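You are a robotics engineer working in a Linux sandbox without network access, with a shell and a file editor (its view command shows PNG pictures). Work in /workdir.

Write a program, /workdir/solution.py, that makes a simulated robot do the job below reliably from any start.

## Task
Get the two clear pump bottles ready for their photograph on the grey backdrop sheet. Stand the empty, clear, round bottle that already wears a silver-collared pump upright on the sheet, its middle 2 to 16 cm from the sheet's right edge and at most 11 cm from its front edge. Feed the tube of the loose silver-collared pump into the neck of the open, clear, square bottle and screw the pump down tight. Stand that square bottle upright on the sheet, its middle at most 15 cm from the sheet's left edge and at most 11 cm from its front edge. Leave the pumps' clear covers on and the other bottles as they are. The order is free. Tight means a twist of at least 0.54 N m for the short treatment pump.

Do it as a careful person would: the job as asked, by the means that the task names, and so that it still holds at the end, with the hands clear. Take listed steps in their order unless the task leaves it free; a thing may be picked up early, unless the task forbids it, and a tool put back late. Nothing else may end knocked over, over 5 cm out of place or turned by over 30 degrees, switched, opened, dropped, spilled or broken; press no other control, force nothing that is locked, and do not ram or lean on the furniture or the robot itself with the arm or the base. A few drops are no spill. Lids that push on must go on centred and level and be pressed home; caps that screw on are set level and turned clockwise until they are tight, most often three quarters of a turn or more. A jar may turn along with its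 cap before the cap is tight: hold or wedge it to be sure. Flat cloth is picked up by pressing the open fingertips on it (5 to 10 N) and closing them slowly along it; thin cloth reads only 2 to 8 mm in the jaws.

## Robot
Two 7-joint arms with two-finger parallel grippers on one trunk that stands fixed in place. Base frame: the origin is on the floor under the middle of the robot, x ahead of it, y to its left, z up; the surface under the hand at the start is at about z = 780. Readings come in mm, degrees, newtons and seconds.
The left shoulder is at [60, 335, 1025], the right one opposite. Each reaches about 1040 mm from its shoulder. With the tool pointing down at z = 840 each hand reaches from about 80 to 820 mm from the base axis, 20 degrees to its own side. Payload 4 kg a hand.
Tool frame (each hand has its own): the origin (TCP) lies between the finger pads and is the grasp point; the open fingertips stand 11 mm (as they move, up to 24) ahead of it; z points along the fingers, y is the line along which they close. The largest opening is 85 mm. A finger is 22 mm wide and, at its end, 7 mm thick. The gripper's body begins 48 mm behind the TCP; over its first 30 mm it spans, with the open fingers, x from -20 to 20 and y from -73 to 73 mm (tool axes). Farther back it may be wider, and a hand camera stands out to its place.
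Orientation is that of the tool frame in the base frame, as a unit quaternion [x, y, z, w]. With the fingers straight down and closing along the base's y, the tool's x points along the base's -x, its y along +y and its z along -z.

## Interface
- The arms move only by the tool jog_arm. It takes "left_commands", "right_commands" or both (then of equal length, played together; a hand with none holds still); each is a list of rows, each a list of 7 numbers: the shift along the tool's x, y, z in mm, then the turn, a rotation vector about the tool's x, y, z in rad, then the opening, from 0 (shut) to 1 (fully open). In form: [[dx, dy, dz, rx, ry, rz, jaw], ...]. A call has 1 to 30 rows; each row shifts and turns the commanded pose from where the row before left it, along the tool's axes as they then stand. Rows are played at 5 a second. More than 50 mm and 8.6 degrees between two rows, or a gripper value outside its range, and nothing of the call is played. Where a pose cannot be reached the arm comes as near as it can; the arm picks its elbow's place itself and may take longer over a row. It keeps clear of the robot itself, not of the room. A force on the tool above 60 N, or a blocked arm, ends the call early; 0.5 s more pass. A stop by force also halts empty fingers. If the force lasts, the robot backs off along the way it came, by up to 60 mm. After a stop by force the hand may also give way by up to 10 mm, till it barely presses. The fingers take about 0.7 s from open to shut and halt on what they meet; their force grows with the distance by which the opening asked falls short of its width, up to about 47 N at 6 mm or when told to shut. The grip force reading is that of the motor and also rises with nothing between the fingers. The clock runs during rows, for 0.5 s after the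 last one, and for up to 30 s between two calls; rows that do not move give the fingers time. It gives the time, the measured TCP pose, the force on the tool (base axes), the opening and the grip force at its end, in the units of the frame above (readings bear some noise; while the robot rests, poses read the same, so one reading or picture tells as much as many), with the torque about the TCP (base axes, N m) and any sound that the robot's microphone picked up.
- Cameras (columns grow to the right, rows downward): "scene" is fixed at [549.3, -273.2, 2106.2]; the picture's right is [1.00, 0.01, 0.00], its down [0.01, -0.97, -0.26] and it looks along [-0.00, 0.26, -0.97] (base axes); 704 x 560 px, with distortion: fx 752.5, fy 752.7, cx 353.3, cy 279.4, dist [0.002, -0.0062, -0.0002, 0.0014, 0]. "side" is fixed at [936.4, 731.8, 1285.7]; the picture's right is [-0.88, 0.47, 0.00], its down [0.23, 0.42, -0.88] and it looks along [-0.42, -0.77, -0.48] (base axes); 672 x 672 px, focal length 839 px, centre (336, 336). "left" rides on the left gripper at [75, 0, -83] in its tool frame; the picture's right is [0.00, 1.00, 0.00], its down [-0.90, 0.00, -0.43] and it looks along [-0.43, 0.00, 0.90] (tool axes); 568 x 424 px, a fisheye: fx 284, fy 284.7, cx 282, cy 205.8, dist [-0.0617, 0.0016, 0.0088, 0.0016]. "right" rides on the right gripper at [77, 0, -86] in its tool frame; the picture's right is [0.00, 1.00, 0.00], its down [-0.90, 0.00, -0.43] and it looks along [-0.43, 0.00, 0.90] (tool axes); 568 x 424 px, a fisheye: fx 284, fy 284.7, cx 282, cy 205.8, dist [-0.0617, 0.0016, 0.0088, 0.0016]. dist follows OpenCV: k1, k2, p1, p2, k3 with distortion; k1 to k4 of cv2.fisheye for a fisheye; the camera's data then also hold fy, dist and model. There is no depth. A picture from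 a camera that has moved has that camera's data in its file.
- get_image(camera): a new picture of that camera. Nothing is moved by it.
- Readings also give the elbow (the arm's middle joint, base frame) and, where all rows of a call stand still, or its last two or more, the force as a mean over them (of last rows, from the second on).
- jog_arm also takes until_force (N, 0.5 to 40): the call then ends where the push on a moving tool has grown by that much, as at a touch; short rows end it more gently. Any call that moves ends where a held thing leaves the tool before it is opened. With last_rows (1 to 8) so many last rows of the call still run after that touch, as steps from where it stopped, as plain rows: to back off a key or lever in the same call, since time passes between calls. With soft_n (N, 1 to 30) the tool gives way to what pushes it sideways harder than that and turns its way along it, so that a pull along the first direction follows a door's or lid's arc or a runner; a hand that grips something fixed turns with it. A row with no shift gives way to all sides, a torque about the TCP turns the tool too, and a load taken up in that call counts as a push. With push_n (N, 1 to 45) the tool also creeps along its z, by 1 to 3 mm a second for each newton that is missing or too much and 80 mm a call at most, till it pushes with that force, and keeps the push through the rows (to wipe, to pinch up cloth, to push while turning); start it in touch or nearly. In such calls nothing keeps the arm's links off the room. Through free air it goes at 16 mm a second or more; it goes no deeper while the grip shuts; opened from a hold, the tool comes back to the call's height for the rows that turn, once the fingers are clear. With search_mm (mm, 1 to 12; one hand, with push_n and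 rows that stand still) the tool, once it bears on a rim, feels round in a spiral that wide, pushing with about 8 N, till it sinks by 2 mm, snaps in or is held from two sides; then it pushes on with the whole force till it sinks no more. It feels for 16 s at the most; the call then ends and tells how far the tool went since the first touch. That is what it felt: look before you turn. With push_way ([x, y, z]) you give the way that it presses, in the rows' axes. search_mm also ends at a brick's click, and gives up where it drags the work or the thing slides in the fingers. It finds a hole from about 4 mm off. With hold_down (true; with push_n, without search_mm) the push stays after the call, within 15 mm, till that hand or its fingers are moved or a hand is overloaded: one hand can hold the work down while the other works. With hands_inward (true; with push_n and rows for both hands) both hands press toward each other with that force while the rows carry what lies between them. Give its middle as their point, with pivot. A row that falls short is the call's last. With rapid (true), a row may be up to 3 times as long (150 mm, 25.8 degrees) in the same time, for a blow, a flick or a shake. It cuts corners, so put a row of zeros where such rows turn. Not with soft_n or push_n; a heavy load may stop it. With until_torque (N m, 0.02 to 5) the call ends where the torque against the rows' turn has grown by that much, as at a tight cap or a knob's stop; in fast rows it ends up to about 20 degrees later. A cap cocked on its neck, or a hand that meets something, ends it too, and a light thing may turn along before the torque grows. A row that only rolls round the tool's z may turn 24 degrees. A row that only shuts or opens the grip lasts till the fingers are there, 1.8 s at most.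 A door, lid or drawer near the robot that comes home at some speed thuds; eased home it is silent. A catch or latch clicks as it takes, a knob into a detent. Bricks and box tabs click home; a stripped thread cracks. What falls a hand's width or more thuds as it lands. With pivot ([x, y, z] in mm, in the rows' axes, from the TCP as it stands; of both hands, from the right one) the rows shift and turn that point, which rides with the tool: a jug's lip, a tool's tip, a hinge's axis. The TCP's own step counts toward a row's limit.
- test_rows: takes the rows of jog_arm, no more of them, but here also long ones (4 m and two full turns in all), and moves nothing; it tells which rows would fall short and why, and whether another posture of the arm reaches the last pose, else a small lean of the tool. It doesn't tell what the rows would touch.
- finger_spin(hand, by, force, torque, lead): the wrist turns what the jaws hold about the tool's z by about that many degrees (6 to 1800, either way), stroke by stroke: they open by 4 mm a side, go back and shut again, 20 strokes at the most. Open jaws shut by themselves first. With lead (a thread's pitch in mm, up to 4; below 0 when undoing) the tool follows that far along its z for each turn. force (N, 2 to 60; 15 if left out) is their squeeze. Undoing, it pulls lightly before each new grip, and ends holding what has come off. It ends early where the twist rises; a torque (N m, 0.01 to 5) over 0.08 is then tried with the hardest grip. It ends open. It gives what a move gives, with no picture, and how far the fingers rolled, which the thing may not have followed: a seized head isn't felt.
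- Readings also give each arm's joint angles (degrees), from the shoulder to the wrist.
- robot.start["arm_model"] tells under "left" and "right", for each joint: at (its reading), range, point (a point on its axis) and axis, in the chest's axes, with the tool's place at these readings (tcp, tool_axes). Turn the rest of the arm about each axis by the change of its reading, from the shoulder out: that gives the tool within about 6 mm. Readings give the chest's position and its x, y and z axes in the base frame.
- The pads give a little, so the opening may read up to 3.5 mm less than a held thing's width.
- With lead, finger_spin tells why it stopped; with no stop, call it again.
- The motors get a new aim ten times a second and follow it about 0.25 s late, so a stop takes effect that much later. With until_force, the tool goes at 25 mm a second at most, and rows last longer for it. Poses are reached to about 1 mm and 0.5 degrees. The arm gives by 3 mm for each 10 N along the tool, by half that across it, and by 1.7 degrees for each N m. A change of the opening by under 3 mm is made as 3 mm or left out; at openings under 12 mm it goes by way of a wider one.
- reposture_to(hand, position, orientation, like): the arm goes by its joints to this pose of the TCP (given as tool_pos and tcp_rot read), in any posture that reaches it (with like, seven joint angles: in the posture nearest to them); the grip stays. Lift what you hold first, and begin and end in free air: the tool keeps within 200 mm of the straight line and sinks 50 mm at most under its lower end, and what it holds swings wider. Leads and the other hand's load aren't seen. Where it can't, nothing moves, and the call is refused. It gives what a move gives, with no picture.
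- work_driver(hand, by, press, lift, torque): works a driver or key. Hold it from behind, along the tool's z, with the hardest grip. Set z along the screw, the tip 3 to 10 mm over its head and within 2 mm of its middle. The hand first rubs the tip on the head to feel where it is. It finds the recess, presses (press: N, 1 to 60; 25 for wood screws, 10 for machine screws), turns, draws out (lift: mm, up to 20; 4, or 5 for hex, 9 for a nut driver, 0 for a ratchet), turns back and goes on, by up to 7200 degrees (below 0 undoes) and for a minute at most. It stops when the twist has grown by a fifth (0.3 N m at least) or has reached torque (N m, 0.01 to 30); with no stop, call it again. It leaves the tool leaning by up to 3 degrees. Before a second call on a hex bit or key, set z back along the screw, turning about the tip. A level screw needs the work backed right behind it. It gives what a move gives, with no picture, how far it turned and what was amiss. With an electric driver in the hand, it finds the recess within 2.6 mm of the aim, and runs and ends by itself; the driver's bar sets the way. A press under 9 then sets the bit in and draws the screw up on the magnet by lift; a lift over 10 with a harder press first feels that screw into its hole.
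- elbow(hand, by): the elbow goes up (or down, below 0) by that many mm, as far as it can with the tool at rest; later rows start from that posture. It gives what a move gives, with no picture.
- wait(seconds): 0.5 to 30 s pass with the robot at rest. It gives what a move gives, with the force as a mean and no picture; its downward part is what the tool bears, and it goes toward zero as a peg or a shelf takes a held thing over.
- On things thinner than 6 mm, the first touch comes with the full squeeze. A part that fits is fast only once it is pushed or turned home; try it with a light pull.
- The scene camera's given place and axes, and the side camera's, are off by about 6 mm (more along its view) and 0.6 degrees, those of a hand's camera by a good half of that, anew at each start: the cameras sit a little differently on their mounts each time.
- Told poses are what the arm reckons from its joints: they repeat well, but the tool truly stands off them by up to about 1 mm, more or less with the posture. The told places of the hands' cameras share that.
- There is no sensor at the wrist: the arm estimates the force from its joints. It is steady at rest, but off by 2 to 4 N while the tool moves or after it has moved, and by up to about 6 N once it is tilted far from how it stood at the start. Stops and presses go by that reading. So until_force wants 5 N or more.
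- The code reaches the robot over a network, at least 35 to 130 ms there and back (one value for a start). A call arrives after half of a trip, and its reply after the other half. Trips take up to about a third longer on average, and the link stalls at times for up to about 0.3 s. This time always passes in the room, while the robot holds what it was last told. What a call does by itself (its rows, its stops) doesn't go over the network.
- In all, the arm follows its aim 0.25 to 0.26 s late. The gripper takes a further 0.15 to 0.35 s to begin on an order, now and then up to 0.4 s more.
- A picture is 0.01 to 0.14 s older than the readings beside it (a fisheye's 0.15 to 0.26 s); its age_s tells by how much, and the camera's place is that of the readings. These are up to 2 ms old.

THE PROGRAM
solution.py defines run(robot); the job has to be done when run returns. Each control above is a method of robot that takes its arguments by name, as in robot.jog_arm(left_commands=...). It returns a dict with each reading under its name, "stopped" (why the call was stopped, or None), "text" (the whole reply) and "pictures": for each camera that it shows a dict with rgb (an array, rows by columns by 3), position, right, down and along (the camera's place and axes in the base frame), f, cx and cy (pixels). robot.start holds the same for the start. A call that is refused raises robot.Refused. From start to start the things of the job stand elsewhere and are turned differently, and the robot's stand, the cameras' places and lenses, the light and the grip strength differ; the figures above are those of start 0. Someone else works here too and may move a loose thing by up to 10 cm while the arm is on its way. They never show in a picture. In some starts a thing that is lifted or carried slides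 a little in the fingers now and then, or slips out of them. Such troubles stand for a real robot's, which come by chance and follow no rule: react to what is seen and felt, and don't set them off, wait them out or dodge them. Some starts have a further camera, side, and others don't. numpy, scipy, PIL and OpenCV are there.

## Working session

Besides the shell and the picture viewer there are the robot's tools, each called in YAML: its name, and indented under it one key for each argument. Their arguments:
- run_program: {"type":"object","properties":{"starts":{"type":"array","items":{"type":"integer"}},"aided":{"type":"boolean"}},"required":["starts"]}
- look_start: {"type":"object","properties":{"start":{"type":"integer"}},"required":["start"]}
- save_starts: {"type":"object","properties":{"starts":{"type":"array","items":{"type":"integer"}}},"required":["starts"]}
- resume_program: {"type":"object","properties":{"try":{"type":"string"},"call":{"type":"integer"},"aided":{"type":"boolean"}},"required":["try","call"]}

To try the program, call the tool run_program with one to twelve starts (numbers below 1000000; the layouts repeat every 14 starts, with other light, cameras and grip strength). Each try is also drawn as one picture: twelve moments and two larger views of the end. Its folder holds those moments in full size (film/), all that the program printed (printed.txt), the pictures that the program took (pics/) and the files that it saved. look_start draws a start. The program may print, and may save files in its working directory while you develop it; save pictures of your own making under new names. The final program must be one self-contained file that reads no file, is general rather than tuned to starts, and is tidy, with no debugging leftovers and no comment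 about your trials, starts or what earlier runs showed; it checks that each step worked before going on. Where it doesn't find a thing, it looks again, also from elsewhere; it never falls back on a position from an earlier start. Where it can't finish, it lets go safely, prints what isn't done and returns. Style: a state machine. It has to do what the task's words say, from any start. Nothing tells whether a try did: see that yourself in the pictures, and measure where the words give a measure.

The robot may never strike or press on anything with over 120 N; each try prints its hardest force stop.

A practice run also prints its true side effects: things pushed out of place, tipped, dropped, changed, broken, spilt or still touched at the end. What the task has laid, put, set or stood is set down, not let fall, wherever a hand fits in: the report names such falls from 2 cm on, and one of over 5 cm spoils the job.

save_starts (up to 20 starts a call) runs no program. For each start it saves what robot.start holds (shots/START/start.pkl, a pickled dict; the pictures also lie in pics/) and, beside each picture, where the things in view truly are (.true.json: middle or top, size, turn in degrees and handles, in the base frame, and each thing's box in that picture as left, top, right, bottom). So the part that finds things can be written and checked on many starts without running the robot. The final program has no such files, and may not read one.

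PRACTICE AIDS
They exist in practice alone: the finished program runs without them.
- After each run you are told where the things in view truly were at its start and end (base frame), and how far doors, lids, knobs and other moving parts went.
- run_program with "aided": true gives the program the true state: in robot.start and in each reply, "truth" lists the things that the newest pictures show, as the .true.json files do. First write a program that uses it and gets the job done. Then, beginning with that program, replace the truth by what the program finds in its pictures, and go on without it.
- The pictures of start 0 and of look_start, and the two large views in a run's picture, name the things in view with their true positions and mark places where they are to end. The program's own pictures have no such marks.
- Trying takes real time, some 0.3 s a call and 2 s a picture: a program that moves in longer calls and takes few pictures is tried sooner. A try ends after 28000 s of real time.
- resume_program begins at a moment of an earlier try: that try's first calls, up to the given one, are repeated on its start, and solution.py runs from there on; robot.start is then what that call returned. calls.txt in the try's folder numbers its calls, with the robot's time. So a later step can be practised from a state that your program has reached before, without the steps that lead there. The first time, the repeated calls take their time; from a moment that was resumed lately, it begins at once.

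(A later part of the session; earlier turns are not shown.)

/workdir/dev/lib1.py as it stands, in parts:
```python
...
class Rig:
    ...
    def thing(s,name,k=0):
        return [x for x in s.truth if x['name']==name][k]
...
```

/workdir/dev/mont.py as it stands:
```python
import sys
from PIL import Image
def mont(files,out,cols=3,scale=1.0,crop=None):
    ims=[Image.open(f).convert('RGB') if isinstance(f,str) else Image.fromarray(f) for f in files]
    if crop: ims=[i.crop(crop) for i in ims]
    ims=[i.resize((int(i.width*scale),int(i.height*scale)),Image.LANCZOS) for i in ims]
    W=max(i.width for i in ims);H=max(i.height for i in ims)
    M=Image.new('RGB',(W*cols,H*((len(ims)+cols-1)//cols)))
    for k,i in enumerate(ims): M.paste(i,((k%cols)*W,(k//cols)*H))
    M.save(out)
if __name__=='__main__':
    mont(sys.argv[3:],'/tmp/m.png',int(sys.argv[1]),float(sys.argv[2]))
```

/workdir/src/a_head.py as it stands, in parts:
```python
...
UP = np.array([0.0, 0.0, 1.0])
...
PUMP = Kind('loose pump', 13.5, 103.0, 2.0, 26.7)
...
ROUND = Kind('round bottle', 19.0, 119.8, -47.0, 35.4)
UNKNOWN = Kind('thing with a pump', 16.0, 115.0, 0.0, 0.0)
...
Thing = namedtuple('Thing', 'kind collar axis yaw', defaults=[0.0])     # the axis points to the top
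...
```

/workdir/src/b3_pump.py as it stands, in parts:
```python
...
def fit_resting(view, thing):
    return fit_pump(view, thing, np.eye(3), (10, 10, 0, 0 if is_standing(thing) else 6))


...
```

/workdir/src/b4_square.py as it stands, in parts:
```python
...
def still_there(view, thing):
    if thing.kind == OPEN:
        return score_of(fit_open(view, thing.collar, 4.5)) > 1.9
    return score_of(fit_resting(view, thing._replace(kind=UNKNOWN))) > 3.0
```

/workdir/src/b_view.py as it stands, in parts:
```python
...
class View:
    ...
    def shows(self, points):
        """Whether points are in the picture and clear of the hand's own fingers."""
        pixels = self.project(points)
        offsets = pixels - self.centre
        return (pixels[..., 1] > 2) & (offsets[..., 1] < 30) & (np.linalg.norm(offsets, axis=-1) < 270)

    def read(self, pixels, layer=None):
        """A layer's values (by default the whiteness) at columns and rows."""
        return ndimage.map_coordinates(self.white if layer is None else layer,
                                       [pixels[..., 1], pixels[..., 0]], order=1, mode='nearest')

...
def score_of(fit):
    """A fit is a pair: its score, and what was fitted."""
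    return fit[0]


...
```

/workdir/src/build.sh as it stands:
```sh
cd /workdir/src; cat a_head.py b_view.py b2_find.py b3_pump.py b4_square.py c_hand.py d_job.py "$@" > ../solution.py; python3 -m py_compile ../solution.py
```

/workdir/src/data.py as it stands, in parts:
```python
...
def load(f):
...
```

View /workdir/runs/014_start2/film.png

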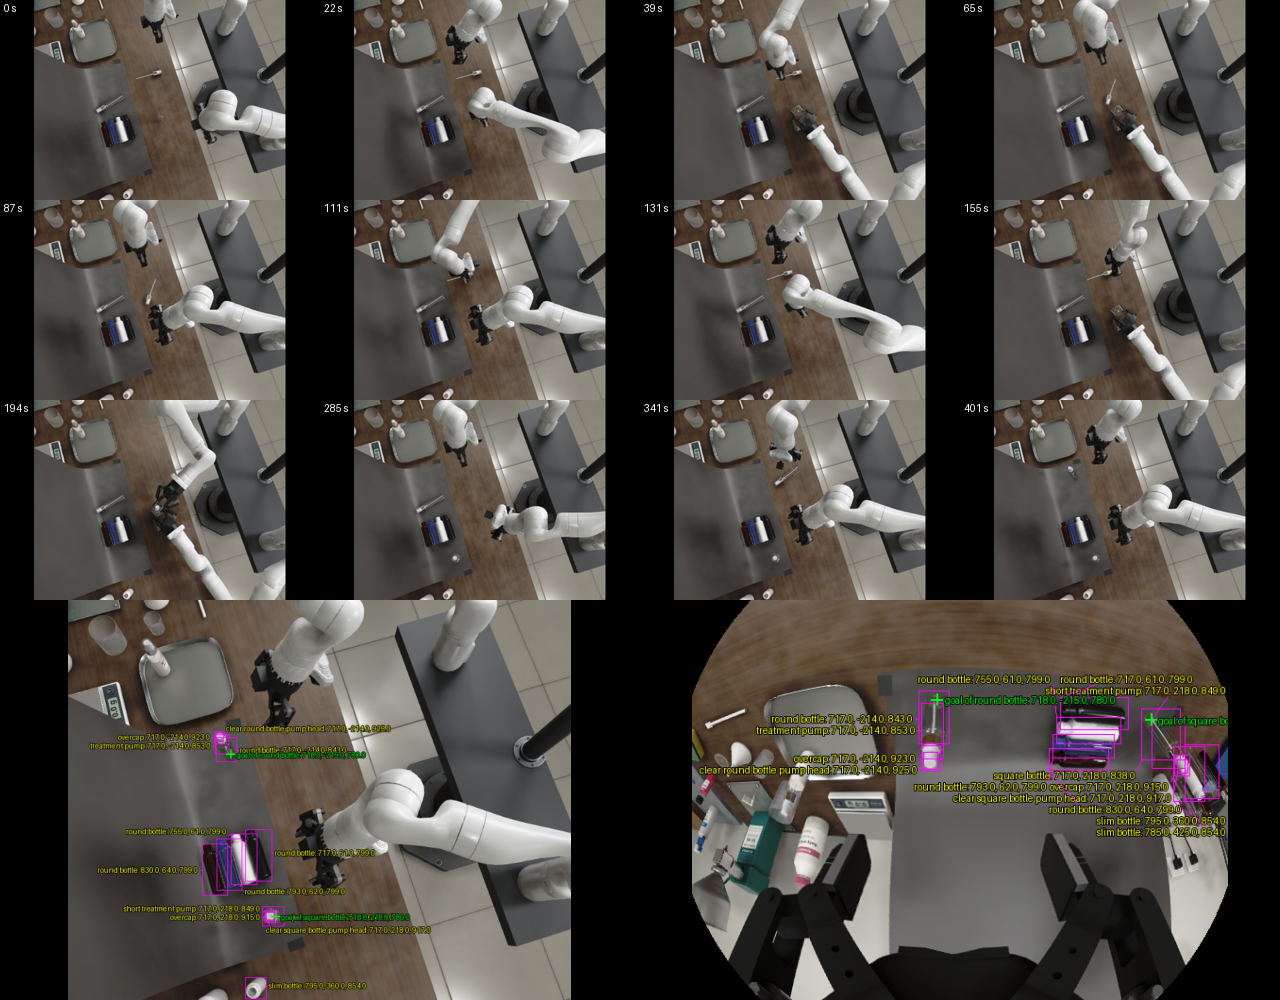

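```bash
cd /workdir; cut -c1-200 runs/014_start2/log.txt | sed 's/ J \[[^]]*\]//' | sed -n '/== fetch_pump/,/== feed_tube/p' | head -120
```

```text
== fetch_pump
t39 r [ 584.9 -171.4  903.3] 180 90 F [-1.0, 0.3, -1.9] gap 62.3   
  pic 9 right
    walls 0.012767032
    fit_resting (4.721064, loose pump [ 511.  -171.   793.5] [-57.  -0.   0.])
    find_again loose pump [ 511.  -171.   793.5] [-57.  -0.   0.]
t41 r [ 482.3 -172.   865.9] 180 110 F [-2.2, -0.6, -0.8] gap 62.3   
  pic 10 right
    fit_resting (4.2175713, thing with a pump [ 511.5 -171.   793.5] [-57.  -0.   0.])
    still_there True
t42 r [ 491.2 -170.1  840.6] 180 109 F [-2.1, -1.0, -0.1] gap 62.3   
t45 r [ 505.1 -171.1  806.5] 180 110 F [-2.1, 0.2, 0.5] gap 62.3   
t46 r [ 504.7 -171.8  807.4] 180 110 F [-2.1, 0.4, 0.9] gap 27.3   
t51 r [ 544.3  -99.2 1015.4] 63 29 F [0.5, 0.5, -1.3] gap 27.3   
      in hand short treatment pump [-40.1   0.1  29.4] 67.0 9
t52 r [ 548.9  -89.5 1031.8] 50 20 F [0.2, 0.5, -0.1] gap 0.0 stopped in row 3 (right hand): the held thing left the tool; the commanded pose is now the thud, thud 
      in hand short treatment pump [-219.3    4.2   86.9] 151.0 91
!! t52 fetch_pump SLID short treatment pump [-179.    4.   57.] now [557.0, -88.0, 796.0] 151.0 91 hands [128, 235]
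!! t52 fetch_pump SETBACK the loose pump slipped out of the right hand
== recover
t56 r [ 549.   -89.6 1031.9] 50 20 F [0.0, 0.4, -0.1] gap 59.8   
t59 r [ 503.7 -182.3 1039.8] 50 70 F [-0.1, 0.9, 0.3] gap 59.8   
t65 r [ 563.7 -181.4 1069.4] 180 88 F [-0.1, 1.4, -1.7] gap 59.8   
t66 r [ 563.6 -181.4 1069.3] 180 88 F [-0.1, 1.5, -1.8] gap 59.8   
t67 r [ 563.7 -181.9 1069.7] 180 88 F [0.1, 1.1, -1.6] gap 85.0   
  pic 11 left
    fit_tube (0.19814993, loose pump [563.3  31.6 901. ] [-14.  -5.  55.])
    tube_is_in False
t68 l [556.5  34.8 844.1] -70 10 F [0.2, 1.4, 0.2] gap 36.4   
      in hand square bottle [4.7 0.2 4.2] 19.0 0
t70 l [556.1  34.4 834.4] -70 10 F [-0.3, 2.2, 3.7] gap 36.4 stopped in row 6 (left hand): the force on the tool changed by as much as was asked; the c  
      in hand square bottle [4.5 1.  4.6] 19.0 0
t71 l [556.1  34.4 834.4] -70 11 F [-0.9, 2.5, 3.2] gap 59.8   
== survey
t75 l [ 503.2  140.8 1034.4] -70 70 F [1.0, 1.0, 1.6] gap 59.8   
t81 l [ 563.2  140.  1064.7] -180 88 F [-0.6, 0.0, -0.3] gap 59.8   
t82 l [ 563.2  140.  1064.7] -180 88 F [-0.6, -0.1, -0.3] gap 59.8   
t84 l [ 562.4  140.5 1065.6] -180 88 F [0.0, -0.6, -0.6] gap 85.0   
t85 r [ 563.6 -181.8 1069.8] 180 88 F [-0.4, 1.2, -0.9] gap 85.0   
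t86 r [ 563.7 -181.9 1069.8] 180 88 F [-0.4, 1.3, -1.0] gap 85.0   
  pic 12 left
t87 l [ 598.6  140.2 1110.4] -180 116 F [-1.3, 0.1, 0.2] gap 85.0   
  pic 13 left
  pic 14 right
t89 r [ 598.  -181.3 1114.8] 180 116 F [-0.7, -0.8, -1.5] gap 85.0   
  pic 15 right
    walls -0.006380778
    walls 0.2328773
    walls 0.2328773
    walls -0.006380778
    find_things (loose pump [574.3 -55.4 793.5] [32. 48.  0.], round bottle [812.1 -69.9 799. ] [56. 12.  0.], open square bottle [556.5  29.5 896. ] [ 0.  0. 57.] 16)
== move_lying
t98 r [ 520.9 -131.4  993.8] 56 80 F [-0.9, 0.2, -1.4] gap 61.9   
t99 r [ 521.1 -131.   892.7] 56 80 F [-0.4, -0.3, -1.0] gap 61.9   
  pic 16 right
    walls -0.007151231
    fit_resting (4.254833, loose pump [577.9 -50.3 793.5] [32. 48.  0.])
    find_again loose pump [577.9 -50.3 793.5] [32. 48.  0.]
t101 r [567.8 -65.  866.5] 56 75 F [-1.9, -0.5, -0.1] gap 61.9   
  pic 17 right
    fit_resting (4.0993447, thing with a pump [575.5 -54.1 793.5] [32. 48.  0.])
    still_there True
t102 r [571.8 -59.9 842.2] 56 75 F [-1.6, -0.2, -0.7] gap 61.9   
t104 r [577.1 -51.1 806.8] 56 75 F [0.1, 0.8, -0.5] gap 61.9   
t106 r [577.1 -51.1 806.8] 56 75 F [0.1, 1.0, -0.7] gap 26.9   
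t111 r [ 553.2 -170.6  816.9] 180 75 F [-1.7, 0.1, -2.1] gap 26.9   
      in hand short treatment pump [-46.6   0.4   0.8] -90.0 90
t112 r [ 553.8 -170.1  806.6] 180 75 F [-1.1, 0.4, -1.2] gap 26.9 stopped in row 6 (right hand): the force on the tool changed by as much as was asked; the   
      in hand short treatment pump [-46.9  -0.1   0.4] -90.0 90
t114 r [ 553.8 -170.1  806.6] 180 75 F [-1.0, 0.4, -1.8] gap 62.3   
t115 r [ 553.8 -169.3  882.5] 180 75 F [-1.1, 0.7, -2.4] gap 62.3   
== survey
t117 l [ 599.3  139.5 1110.4] -180 90 F [0.1, 1.1, 1.4] gap 85.0   
t118 l [ 562.4  140.6 1065.8] -180 88 F [0.2, 1.2, -0.1] gap 85.0   
t119 r [ 553.5 -169.1  996. ] 180 75 F [-0.7, 0.7, -3.2] gap 62.3   
t120 r [ 563.4 -181.8 1069. ] 180 88 F [-0.7, 0.9, 0.0] gap 85.0   
  pic 18 left
t122 l [ 599.2  140.1 1110.3] -180 116 F [0.6, 1.1, 2.7] gap 85.0   
  pic 19 left
  pic 20 right
t124 r [ 597.7 -182.5 1115.1] 180 116 F [-1.8, 0.1, -0.1] gap 85.0   
  pic 21 right
    walls -0.003176745
    walls 0.24073368
    walls 0.24073368
    walls -0.003176745
    find_things (loose pump [ 556.9 -184.3  793.5] [-57.  -1.   0.], round bottle [812.4 -70.1 799. ] [56. 12.  0.], open square bottle [557.  29. 896.] [ 0.  0. 57.] 14)
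== fetch_square
t129 l [603.8  41.7 976.6] -166 90 F [0.8, 0.0, 1.1] gap 61.9   
  pic 22 left
    find_again open square bottle [557.  29. 896.] [ 0.  0. 57.] 18
t131 l [556.2  29.1 930.2] -163 90 F [2.1, 1.1, 0.4] gap 61.9   
  pic 23 left
    fit_open (2.85442, open square bottle [557.5  29.  896. ] [ 0.  0. 57.] 16)
    still_there True
t132 l [557.2  29.4 903.5] -162 90 F [-0.6, -0.6, 1.3] gap 61.9   
t135 l [557.2  29.4 868.5] -163 90 F [0.7, -1.9, 1.1] gap 61.9   
t137 l [557.1  29.1 868.7] -163 90 F [0.5, -1.8, 1.2] gap 36.4   
t138 l [558.9  29.4 878.1] -160 90 F [0.5, 0.8, 0.0] gap 36.4   
      in hand square bottle [-1.2  0.3 30.1] 21.0 0
t140 l [559.1  30.  868.7] -160 90 F [-0.5, -0.3, 2.3] gap 36.4 stopped in row 6 (left hand): the force on the tool changed by as much as was asked; the c  
      in hand square bottle [-1.1  0.7 30.7] 21.0 0
t141 l [559.   30.  868.7] -160 90 F [-0.3, -0.5, 2.2] gap 62.3   
t142 l [559.6  29.5 943.5] -160 90 F [0.1, -0.5, 0.9] gap 62.3   
== hold_square
t147 l [540.1  81.6 849.5] -70 10 F [1.1, 1.1, 2.4] gap 70.3   
  pic 24 left
    fit_open (3.407724, open square bottle [561.   29.5 896. ] [ 0.  0. 57.] 22)
t148 l [556.8  34.7 834.5] -70 10 F [1.9, 2.0, 4.8] gap 70.3   
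t150 l [556.6  34.5 834.5] -70 10 F [1.8, 1.9, 4.9] gap 36.4   
  pic 25 left
== fetch_pump
t153 r [ 631.  -185.3  903.3] 181 90 F [-0.7, 0.9, -0.1] gap 62.3   
  pic 26 right
    walls -0.0012576021
    fit_resting (4.8514423, loose pump [ 556.9 -184.   793.5] [-57.  -0.   0.])
    find_again loose pump [ 556.9 -184.   793.5] [-57.  -0.   0.]
t155 r [ 528.1 -183.1  866. ] 180 110 F [-1.4, 1.1, -1.3] gap 62.3   
  pic 27 right
    fit_resting (4.560081, thing with a pump [ 556.4 -183.5  793.5] [-57.  -0.   0.])
```

```bash
cd /workdir; grep -h -B1 "still_there" runs/014_start*/log.txt | grep -v "^--" | cut -c1-120 | paste - - ; sed -n 20,40p runs/014_start2/calls.txt | cut -c1-250
```

```text
    fit_open (3.4600198, open square bottle [566.5 108.5 896. ] [ 0.  0. 57.] -18)	    still_there True
    fit_resting (4.394345, thing with a pump [ 510.4 -121.   793.5] [-57.   0.   0.])	    still_there True
    fit_resting (3.7609394, thing with a pump [818.5 -20.9 799. ] [56. 13.  0.])	    still_there True
    fit_resting (2.8442771, thing with a pump [ 595.  -153.6  799. ] [55. 16.  0.])	    still_there False
    fit_resting (2.7754362, thing with a pump [ 594.5 -152.8  799. ] [55. 17.  0.])	    still_there False
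    fit_open (2.9990356, open square bottle [572.  49. 896.] [ 0.  0. 57.] -38)	    still_there True
    fit_resting (3.8535109, thing with a pump [ 510.  -153.4  793.5] [-57.   0.   0.])	    still_there True
    fit_resting (3.7895794, thing with a pump [812.5 -70.4 799. ] [56. 13.  0.])	    still_there True
    fit_resting (2.8802612, thing with a pump [ 598.  -151.8  799. ] [55. 15.  0.])	    still_there False
    fit_resting (2.8757, thing with a pump [ 598.6 -152.6  799. ] [54. 20.  0.])	    still_there False
    fit_open (3.110196, open square bottle [549.  62. 896.] [ 0.  0. 57.] 8)	    still_there True
    fit_resting (4.2175713, thing with a pump [ 511.5 -171.   793.5] [-57.  -0.   0.])	    still_there True
    fit_resting (4.0993447, thing with a pump [575.5 -54.1 793.5] [32. 48.  0.])	    still_there True
    fit_open (2.85442, open square bottle [557.5  29.  896. ] [ 0.  0. 57.] 16)	    still_there True
    fit_resting (4.560081, thing with a pump [ 556.4 -183.5  793.5] [-57.  -0.   0.])	    still_there True
    fit_resting (3.7430258, thing with a pump [813.8 -70.3 799. ] [56. 13.  0.])	    still_there True
    fit_resting (2.876506, thing with a pump [ 592.3 -153.5  799. ] [55. 15.  0.])	    still_there False
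    fit_resting (3.1263623, thing with a pump [ 592.3 -154.1  799. ] [54. 20.  0.])	    still_there True
20 28.6 s jog_arm
21 29.8 s jog_arm
22 34.4 s jog_arm
23 34.5 s get_image
24 35.8 s jog_arm
25 37.3 s jog_arm
26 37.4 s get_image
27 39.4 s jog_arm
28 39.5 s get_image
29 41.4 s jog_arm
30 41.5 s get_image
31 42.5 s jog_arm
32 44.7 s jog_arm
33 46.3 s jog_arm
34 50.9 s jog_arm
35 52.5 s jog_arm
36 54.6 s wait
37 56.2 s jog_arm
38 58.7 s jog_arm
39 64.7 s reposture_to
40 65.7 s jog_arm
```

```bash
cd /workdir/src; cat data.py; cat > /tmp/t1.py <<'E'
import sys; sys.path.insert(0,'/workdir/src')
from data import *
import glob,re
for run in sorted(glob.glob('/workdir/runs/014*')):
    L=open(run+'/log.txt').read().split('\n')
    for i,l in enumerate(L):
        if 'still_there' in l and 'fit_resting' in L[i-1]:
            n=int(L[i-2].split()[1]); f=glob.glob(run+'/p%03d_*'%n)[0]
            d,v=load(f)
            name='loose pump' if '793.5' in L[i-1] else 'round bottle'
            kind=PUMP if name=='loose pump' else ROUND
            th=Thing(kind,*d['seen'][name])
            out=[]
            for k in (UNKNOWN,kind):
                s=[fit_resting(v,th._replace(kind=k))[0]]
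                ac=np.cross(th.axis,UP)
                ab=[fit_resting(v,th._replace(kind=k,collar=th.collar+o))[0] for o in (30*ac,-30*ac,60*ac,-60*ac,35*th.axis,-35*th.axis,-70*th.axis)]
                out.append('%.2f | %s'%(s[0],' '.join('%.1f'%a for a in ab)))
            print(f[-38:],name[:5],'  ||  '.join(out), v.shows(th.collar+np.outer([34,25,0,-50],th.axis)))
E
python3 /tmp/t1.py
```

```text
import pickle,glob,os,sys,time
sys.path.insert(0,'/workdir/dev')
from mont import mont
from cam import ticks
def LOG(*a): pass
SCORES=[]
for _f in ('a_head','b_view','b2_find','b3_pump','b4_square','c_hand','d_job'): exec(open('/workdir/src/%s.py'%_f).read())
NAMES = {PUMP: 'short treatment pump', ROUND: 'round bottle', SQUARE: 'square bottle', OPEN: 'square bottle'}
def true_thing(T,kind):
    t = T[NAMES[kind]]; c = np.array(t['centre'], float)
    tilt = math.radians(t['tilt']); axis = way(t['yaw'] - 90.) * math.sin(tilt) + UP * math.cos(tilt)
    head = T.get('clear round bottle pump head' if kind == ROUND else 'clear square bottle pump head')
    if head and 60 < np.linalg.norm(np.array(head['centre']) - c) < 90 and (t['tilt']>0): axis = unit(np.array(head['centre']) - c)
    if t['tilt'] > 70: axis = unit(axis * [1, 1, 0])
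    return Thing(kind, c + axis * {PUMP: 42.3, ROUND: 57.3, SQUARE: 52.7}[kind], axis)
def load(f):
    d=pickle.load(open(f,'rb')); c=d['cam']
    if c in('left','right'):
        m=d['mount_'+c]
        if m[0]<40:
            d0=pickle.load(open(sorted(glob.glob(os.path.dirname(f)+'/p*_survey_'+c+'.pkl'))[0],'rb')); p,A=d0['pose_'+c]; m=m+(np.array(d0['position'])-p)@A
        v=View(d,d['pose_'+c][0]+d['pose_'+c][1]@m)
    else: raise ValueError
    v.d=d; v.T=d['truth']; v.name=f.split('/')[-2][4:]+'/'+f.split('/')[-1][:4]
    return v
def files(pat,runs='01[1-9]*'):
    return sorted(glob.glob(f'/workdir/runs/{runs}/p*_{pat}.pkl'))
def rect(v,o,u,w,ur,wr,res,layer=None):
    a=np.arange(*ur,res); b=np.arange(*wr,res)
    uv=v.project(o+a[None,:,None]*u+b[:,None,None]*w).astype(np.float32)
    im=cv2.remap(v.rgb if layer is None else layer,uv[...,0],uv[...,1],cv2.INTER_CUBIC)
    return np.clip(im,0,255).astype(np.uint8) if layer is None else im
def dots(v,P,scale=3,half=70,col=(0,255,0),img=None):
    uv=v.project(P); c=np.round((uv.min(0)+uv.max(0))/2).astype(int)
    im=cv2.getRectSubPix(np.clip(v.rgb,0,255).astype(np.uint8) if img is None else img,(2*half+1,2*half+1),(float(c[0]),float(c[1])))
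    im=cv2.resize(im,None,fx=scale,fy=scale,interpolation=cv2.INTER_CUBIC)
    for p in (uv-c+half+.5)*scale-.5: cv2.circle(im,tuple(np.round(p).astype(int)),1 if scale>2.5 else 0,col,-1)
    return im
def surveys(runs='01[1-9]*'):
    for r in sorted(glob.glob('/workdir/runs/'+runs)):
        fs=sorted(glob.glob(r+'/p*_survey_*t.pkl'))
        for i in range(0,len(fs)-3,4): yield [load(f) for f in fs[i:i+4]]
def true_sheet(T):
    l, r = T["backdrop's left end"]['top'], T["backdrop's right end"]['top']
    return Sheet(l[0] - 55, l[1] + 77, r[1] - 90)
def true_held(T,kind):
    h=T['clear round bottle pump head' if kind==ROUND else 'clear square bottle pump head']; a=-unit(np.array(h['axis'],float))
    return Thing(kind,np.array(T[NAMES[kind]]['centre'],float)+a*{PUMP: 42.3, ROUND: 57.3, SQUARE: 52.7}[kind],a)Traceback (most recent call last):
  File "/tmp/t1.py", line 9, in <module>
    d,v=load(f)
    ^^^
TypeError: cannot unpack non-iterable View object
```

```bash
cd /workdir/src; sed -i 's/d,v=load(f)/v=load(f); d=v.d/' /tmp/t1.py; python3 /tmp/t1.py
```

```text
s/014_start0/p010_fetch_pump_right.pkl loose 4.39 | 0.5 0.7 0.9 1.1 1.9 3.0 1.8  ||  4.39 | 0.6 0.7 0.9 1.1 1.9 3.0 1.8 [ True  True  True False]
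s/014_start0/p024_move_lying_right.pkl round 3.76 | 0.9 0.9 0.3 1.0 1.1 2.5 2.0  ||  5.16 | 1.6 1.7 0.8 1.8 1.5 3.3 2.2 [ True  True  True  True]
/014_start0/p030_stand_lying_right.pkl round 2.84 | 1.3 0.9 0.3 0.2 1.4 2.8 2.5  ||  3.95 | 1.8 1.9 0.9 0.7 1.9 3.3 2.9 [ True  True  True  True]
/014_start0/p032_stand_lying_right.pkl round 2.78 | 1.2 1.0 0.3 0.2 0.7 2.7 2.5  ||  3.98 | 1.6 1.8 0.9 0.7 1.5 3.1 2.9 [ True  True  True  True]
s/014_start1/p010_fetch_pump_right.pkl loose 3.85 | 0.6 0.8 0.8 0.9 1.9 2.9 1.9  ||  3.85 | 0.6 0.7 0.8 0.9 1.8 2.9 1.9 [ True  True  True False]
s/014_start1/p024_move_lying_right.pkl round 3.79 | 0.9 0.9 0.3 1.0 1.3 2.2 1.7  ||  5.04 | 1.4 1.7 0.8 1.8 2.4 2.7 2.0 [ True  True  True  True]
/014_start1/p030_stand_lying_right.pkl round 2.88 | 1.1 1.2 0.3 0.2 0.9 2.9 2.4  ||  4.03 | 1.6 1.7 0.7 0.6 1.6 3.1 3.0 [ True  True  True  True]
/014_start1/p032_stand_lying_right.pkl round 2.88 | 1.4 1.3 0.3 0.2 1.1 2.7 2.6  ||  4.22 | 1.8 1.6 0.9 0.6 1.6 3.1 3.0 [ True  True  True  True]
s/014_start2/p010_fetch_pump_right.pkl loose 4.22 | 0.6 0.8 0.9 1.0 2.0 2.9 1.8  ||  4.22 | 0.6 0.8 0.9 1.0 2.0 2.9 1.8 [ True  True  True False]
s/014_start2/p017_move_lying_right.pkl loose 4.10 | 0.9 0.9 0.8 1.2 0.9 2.8 1.4  ||  4.10 | 0.9 0.9 0.8 1.2 1.1 2.8 1.4 [ True  True  True False]
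s/014_start2/p027_fetch_pump_right.pkl loose 4.56 | 0.4 0.6 0.7 0.8 2.0 2.8 1.7  ||  4.56 | 0.4 0.6 0.7 0.8 2.0 2.8 1.5 [ True  True  True False]
s/014_start2/p041_move_lying_right.pkl round 3.74 | 0.9 0.9 0.3 0.8 1.1 2.0 2.0  ||  5.20 | 1.5 1.8 0.7 1.9 1.7 4.2 2.1 [ True  True  True  True]
/014_start2/p047_stand_lying_right.pkl round 2.88 | 1.3 0.9 0.2 0.3 1.4 2.6 2.5  ||  4.16 | 1.8 1.8 0.7 0.8 2.2 3.1 2.9 [ True  True  True  True]
/014_start2/p049_stand_lying_right.pkl round 3.13 | 1.3 0.9 0.3 0.2 1.4 2.6 2.5  ||  4.26 | 1.8 1.8 0.8 0.8 1.9 3.1 3.0 [ True  True  True  True]
```

```bash
cd /workdir/src; python3 - <<'E'
s=open('b4_square.py').read()
s=s.replace("return score_of(fit_resting(view, thing._replace(kind=UNKNOWN))) > 3.0","return score_of(fit_resting(view, thing)) > 3.3")
open('b4_square.py','w').write(s)
E
sh build.sh z_aid.py
```

```text
(no output)
```

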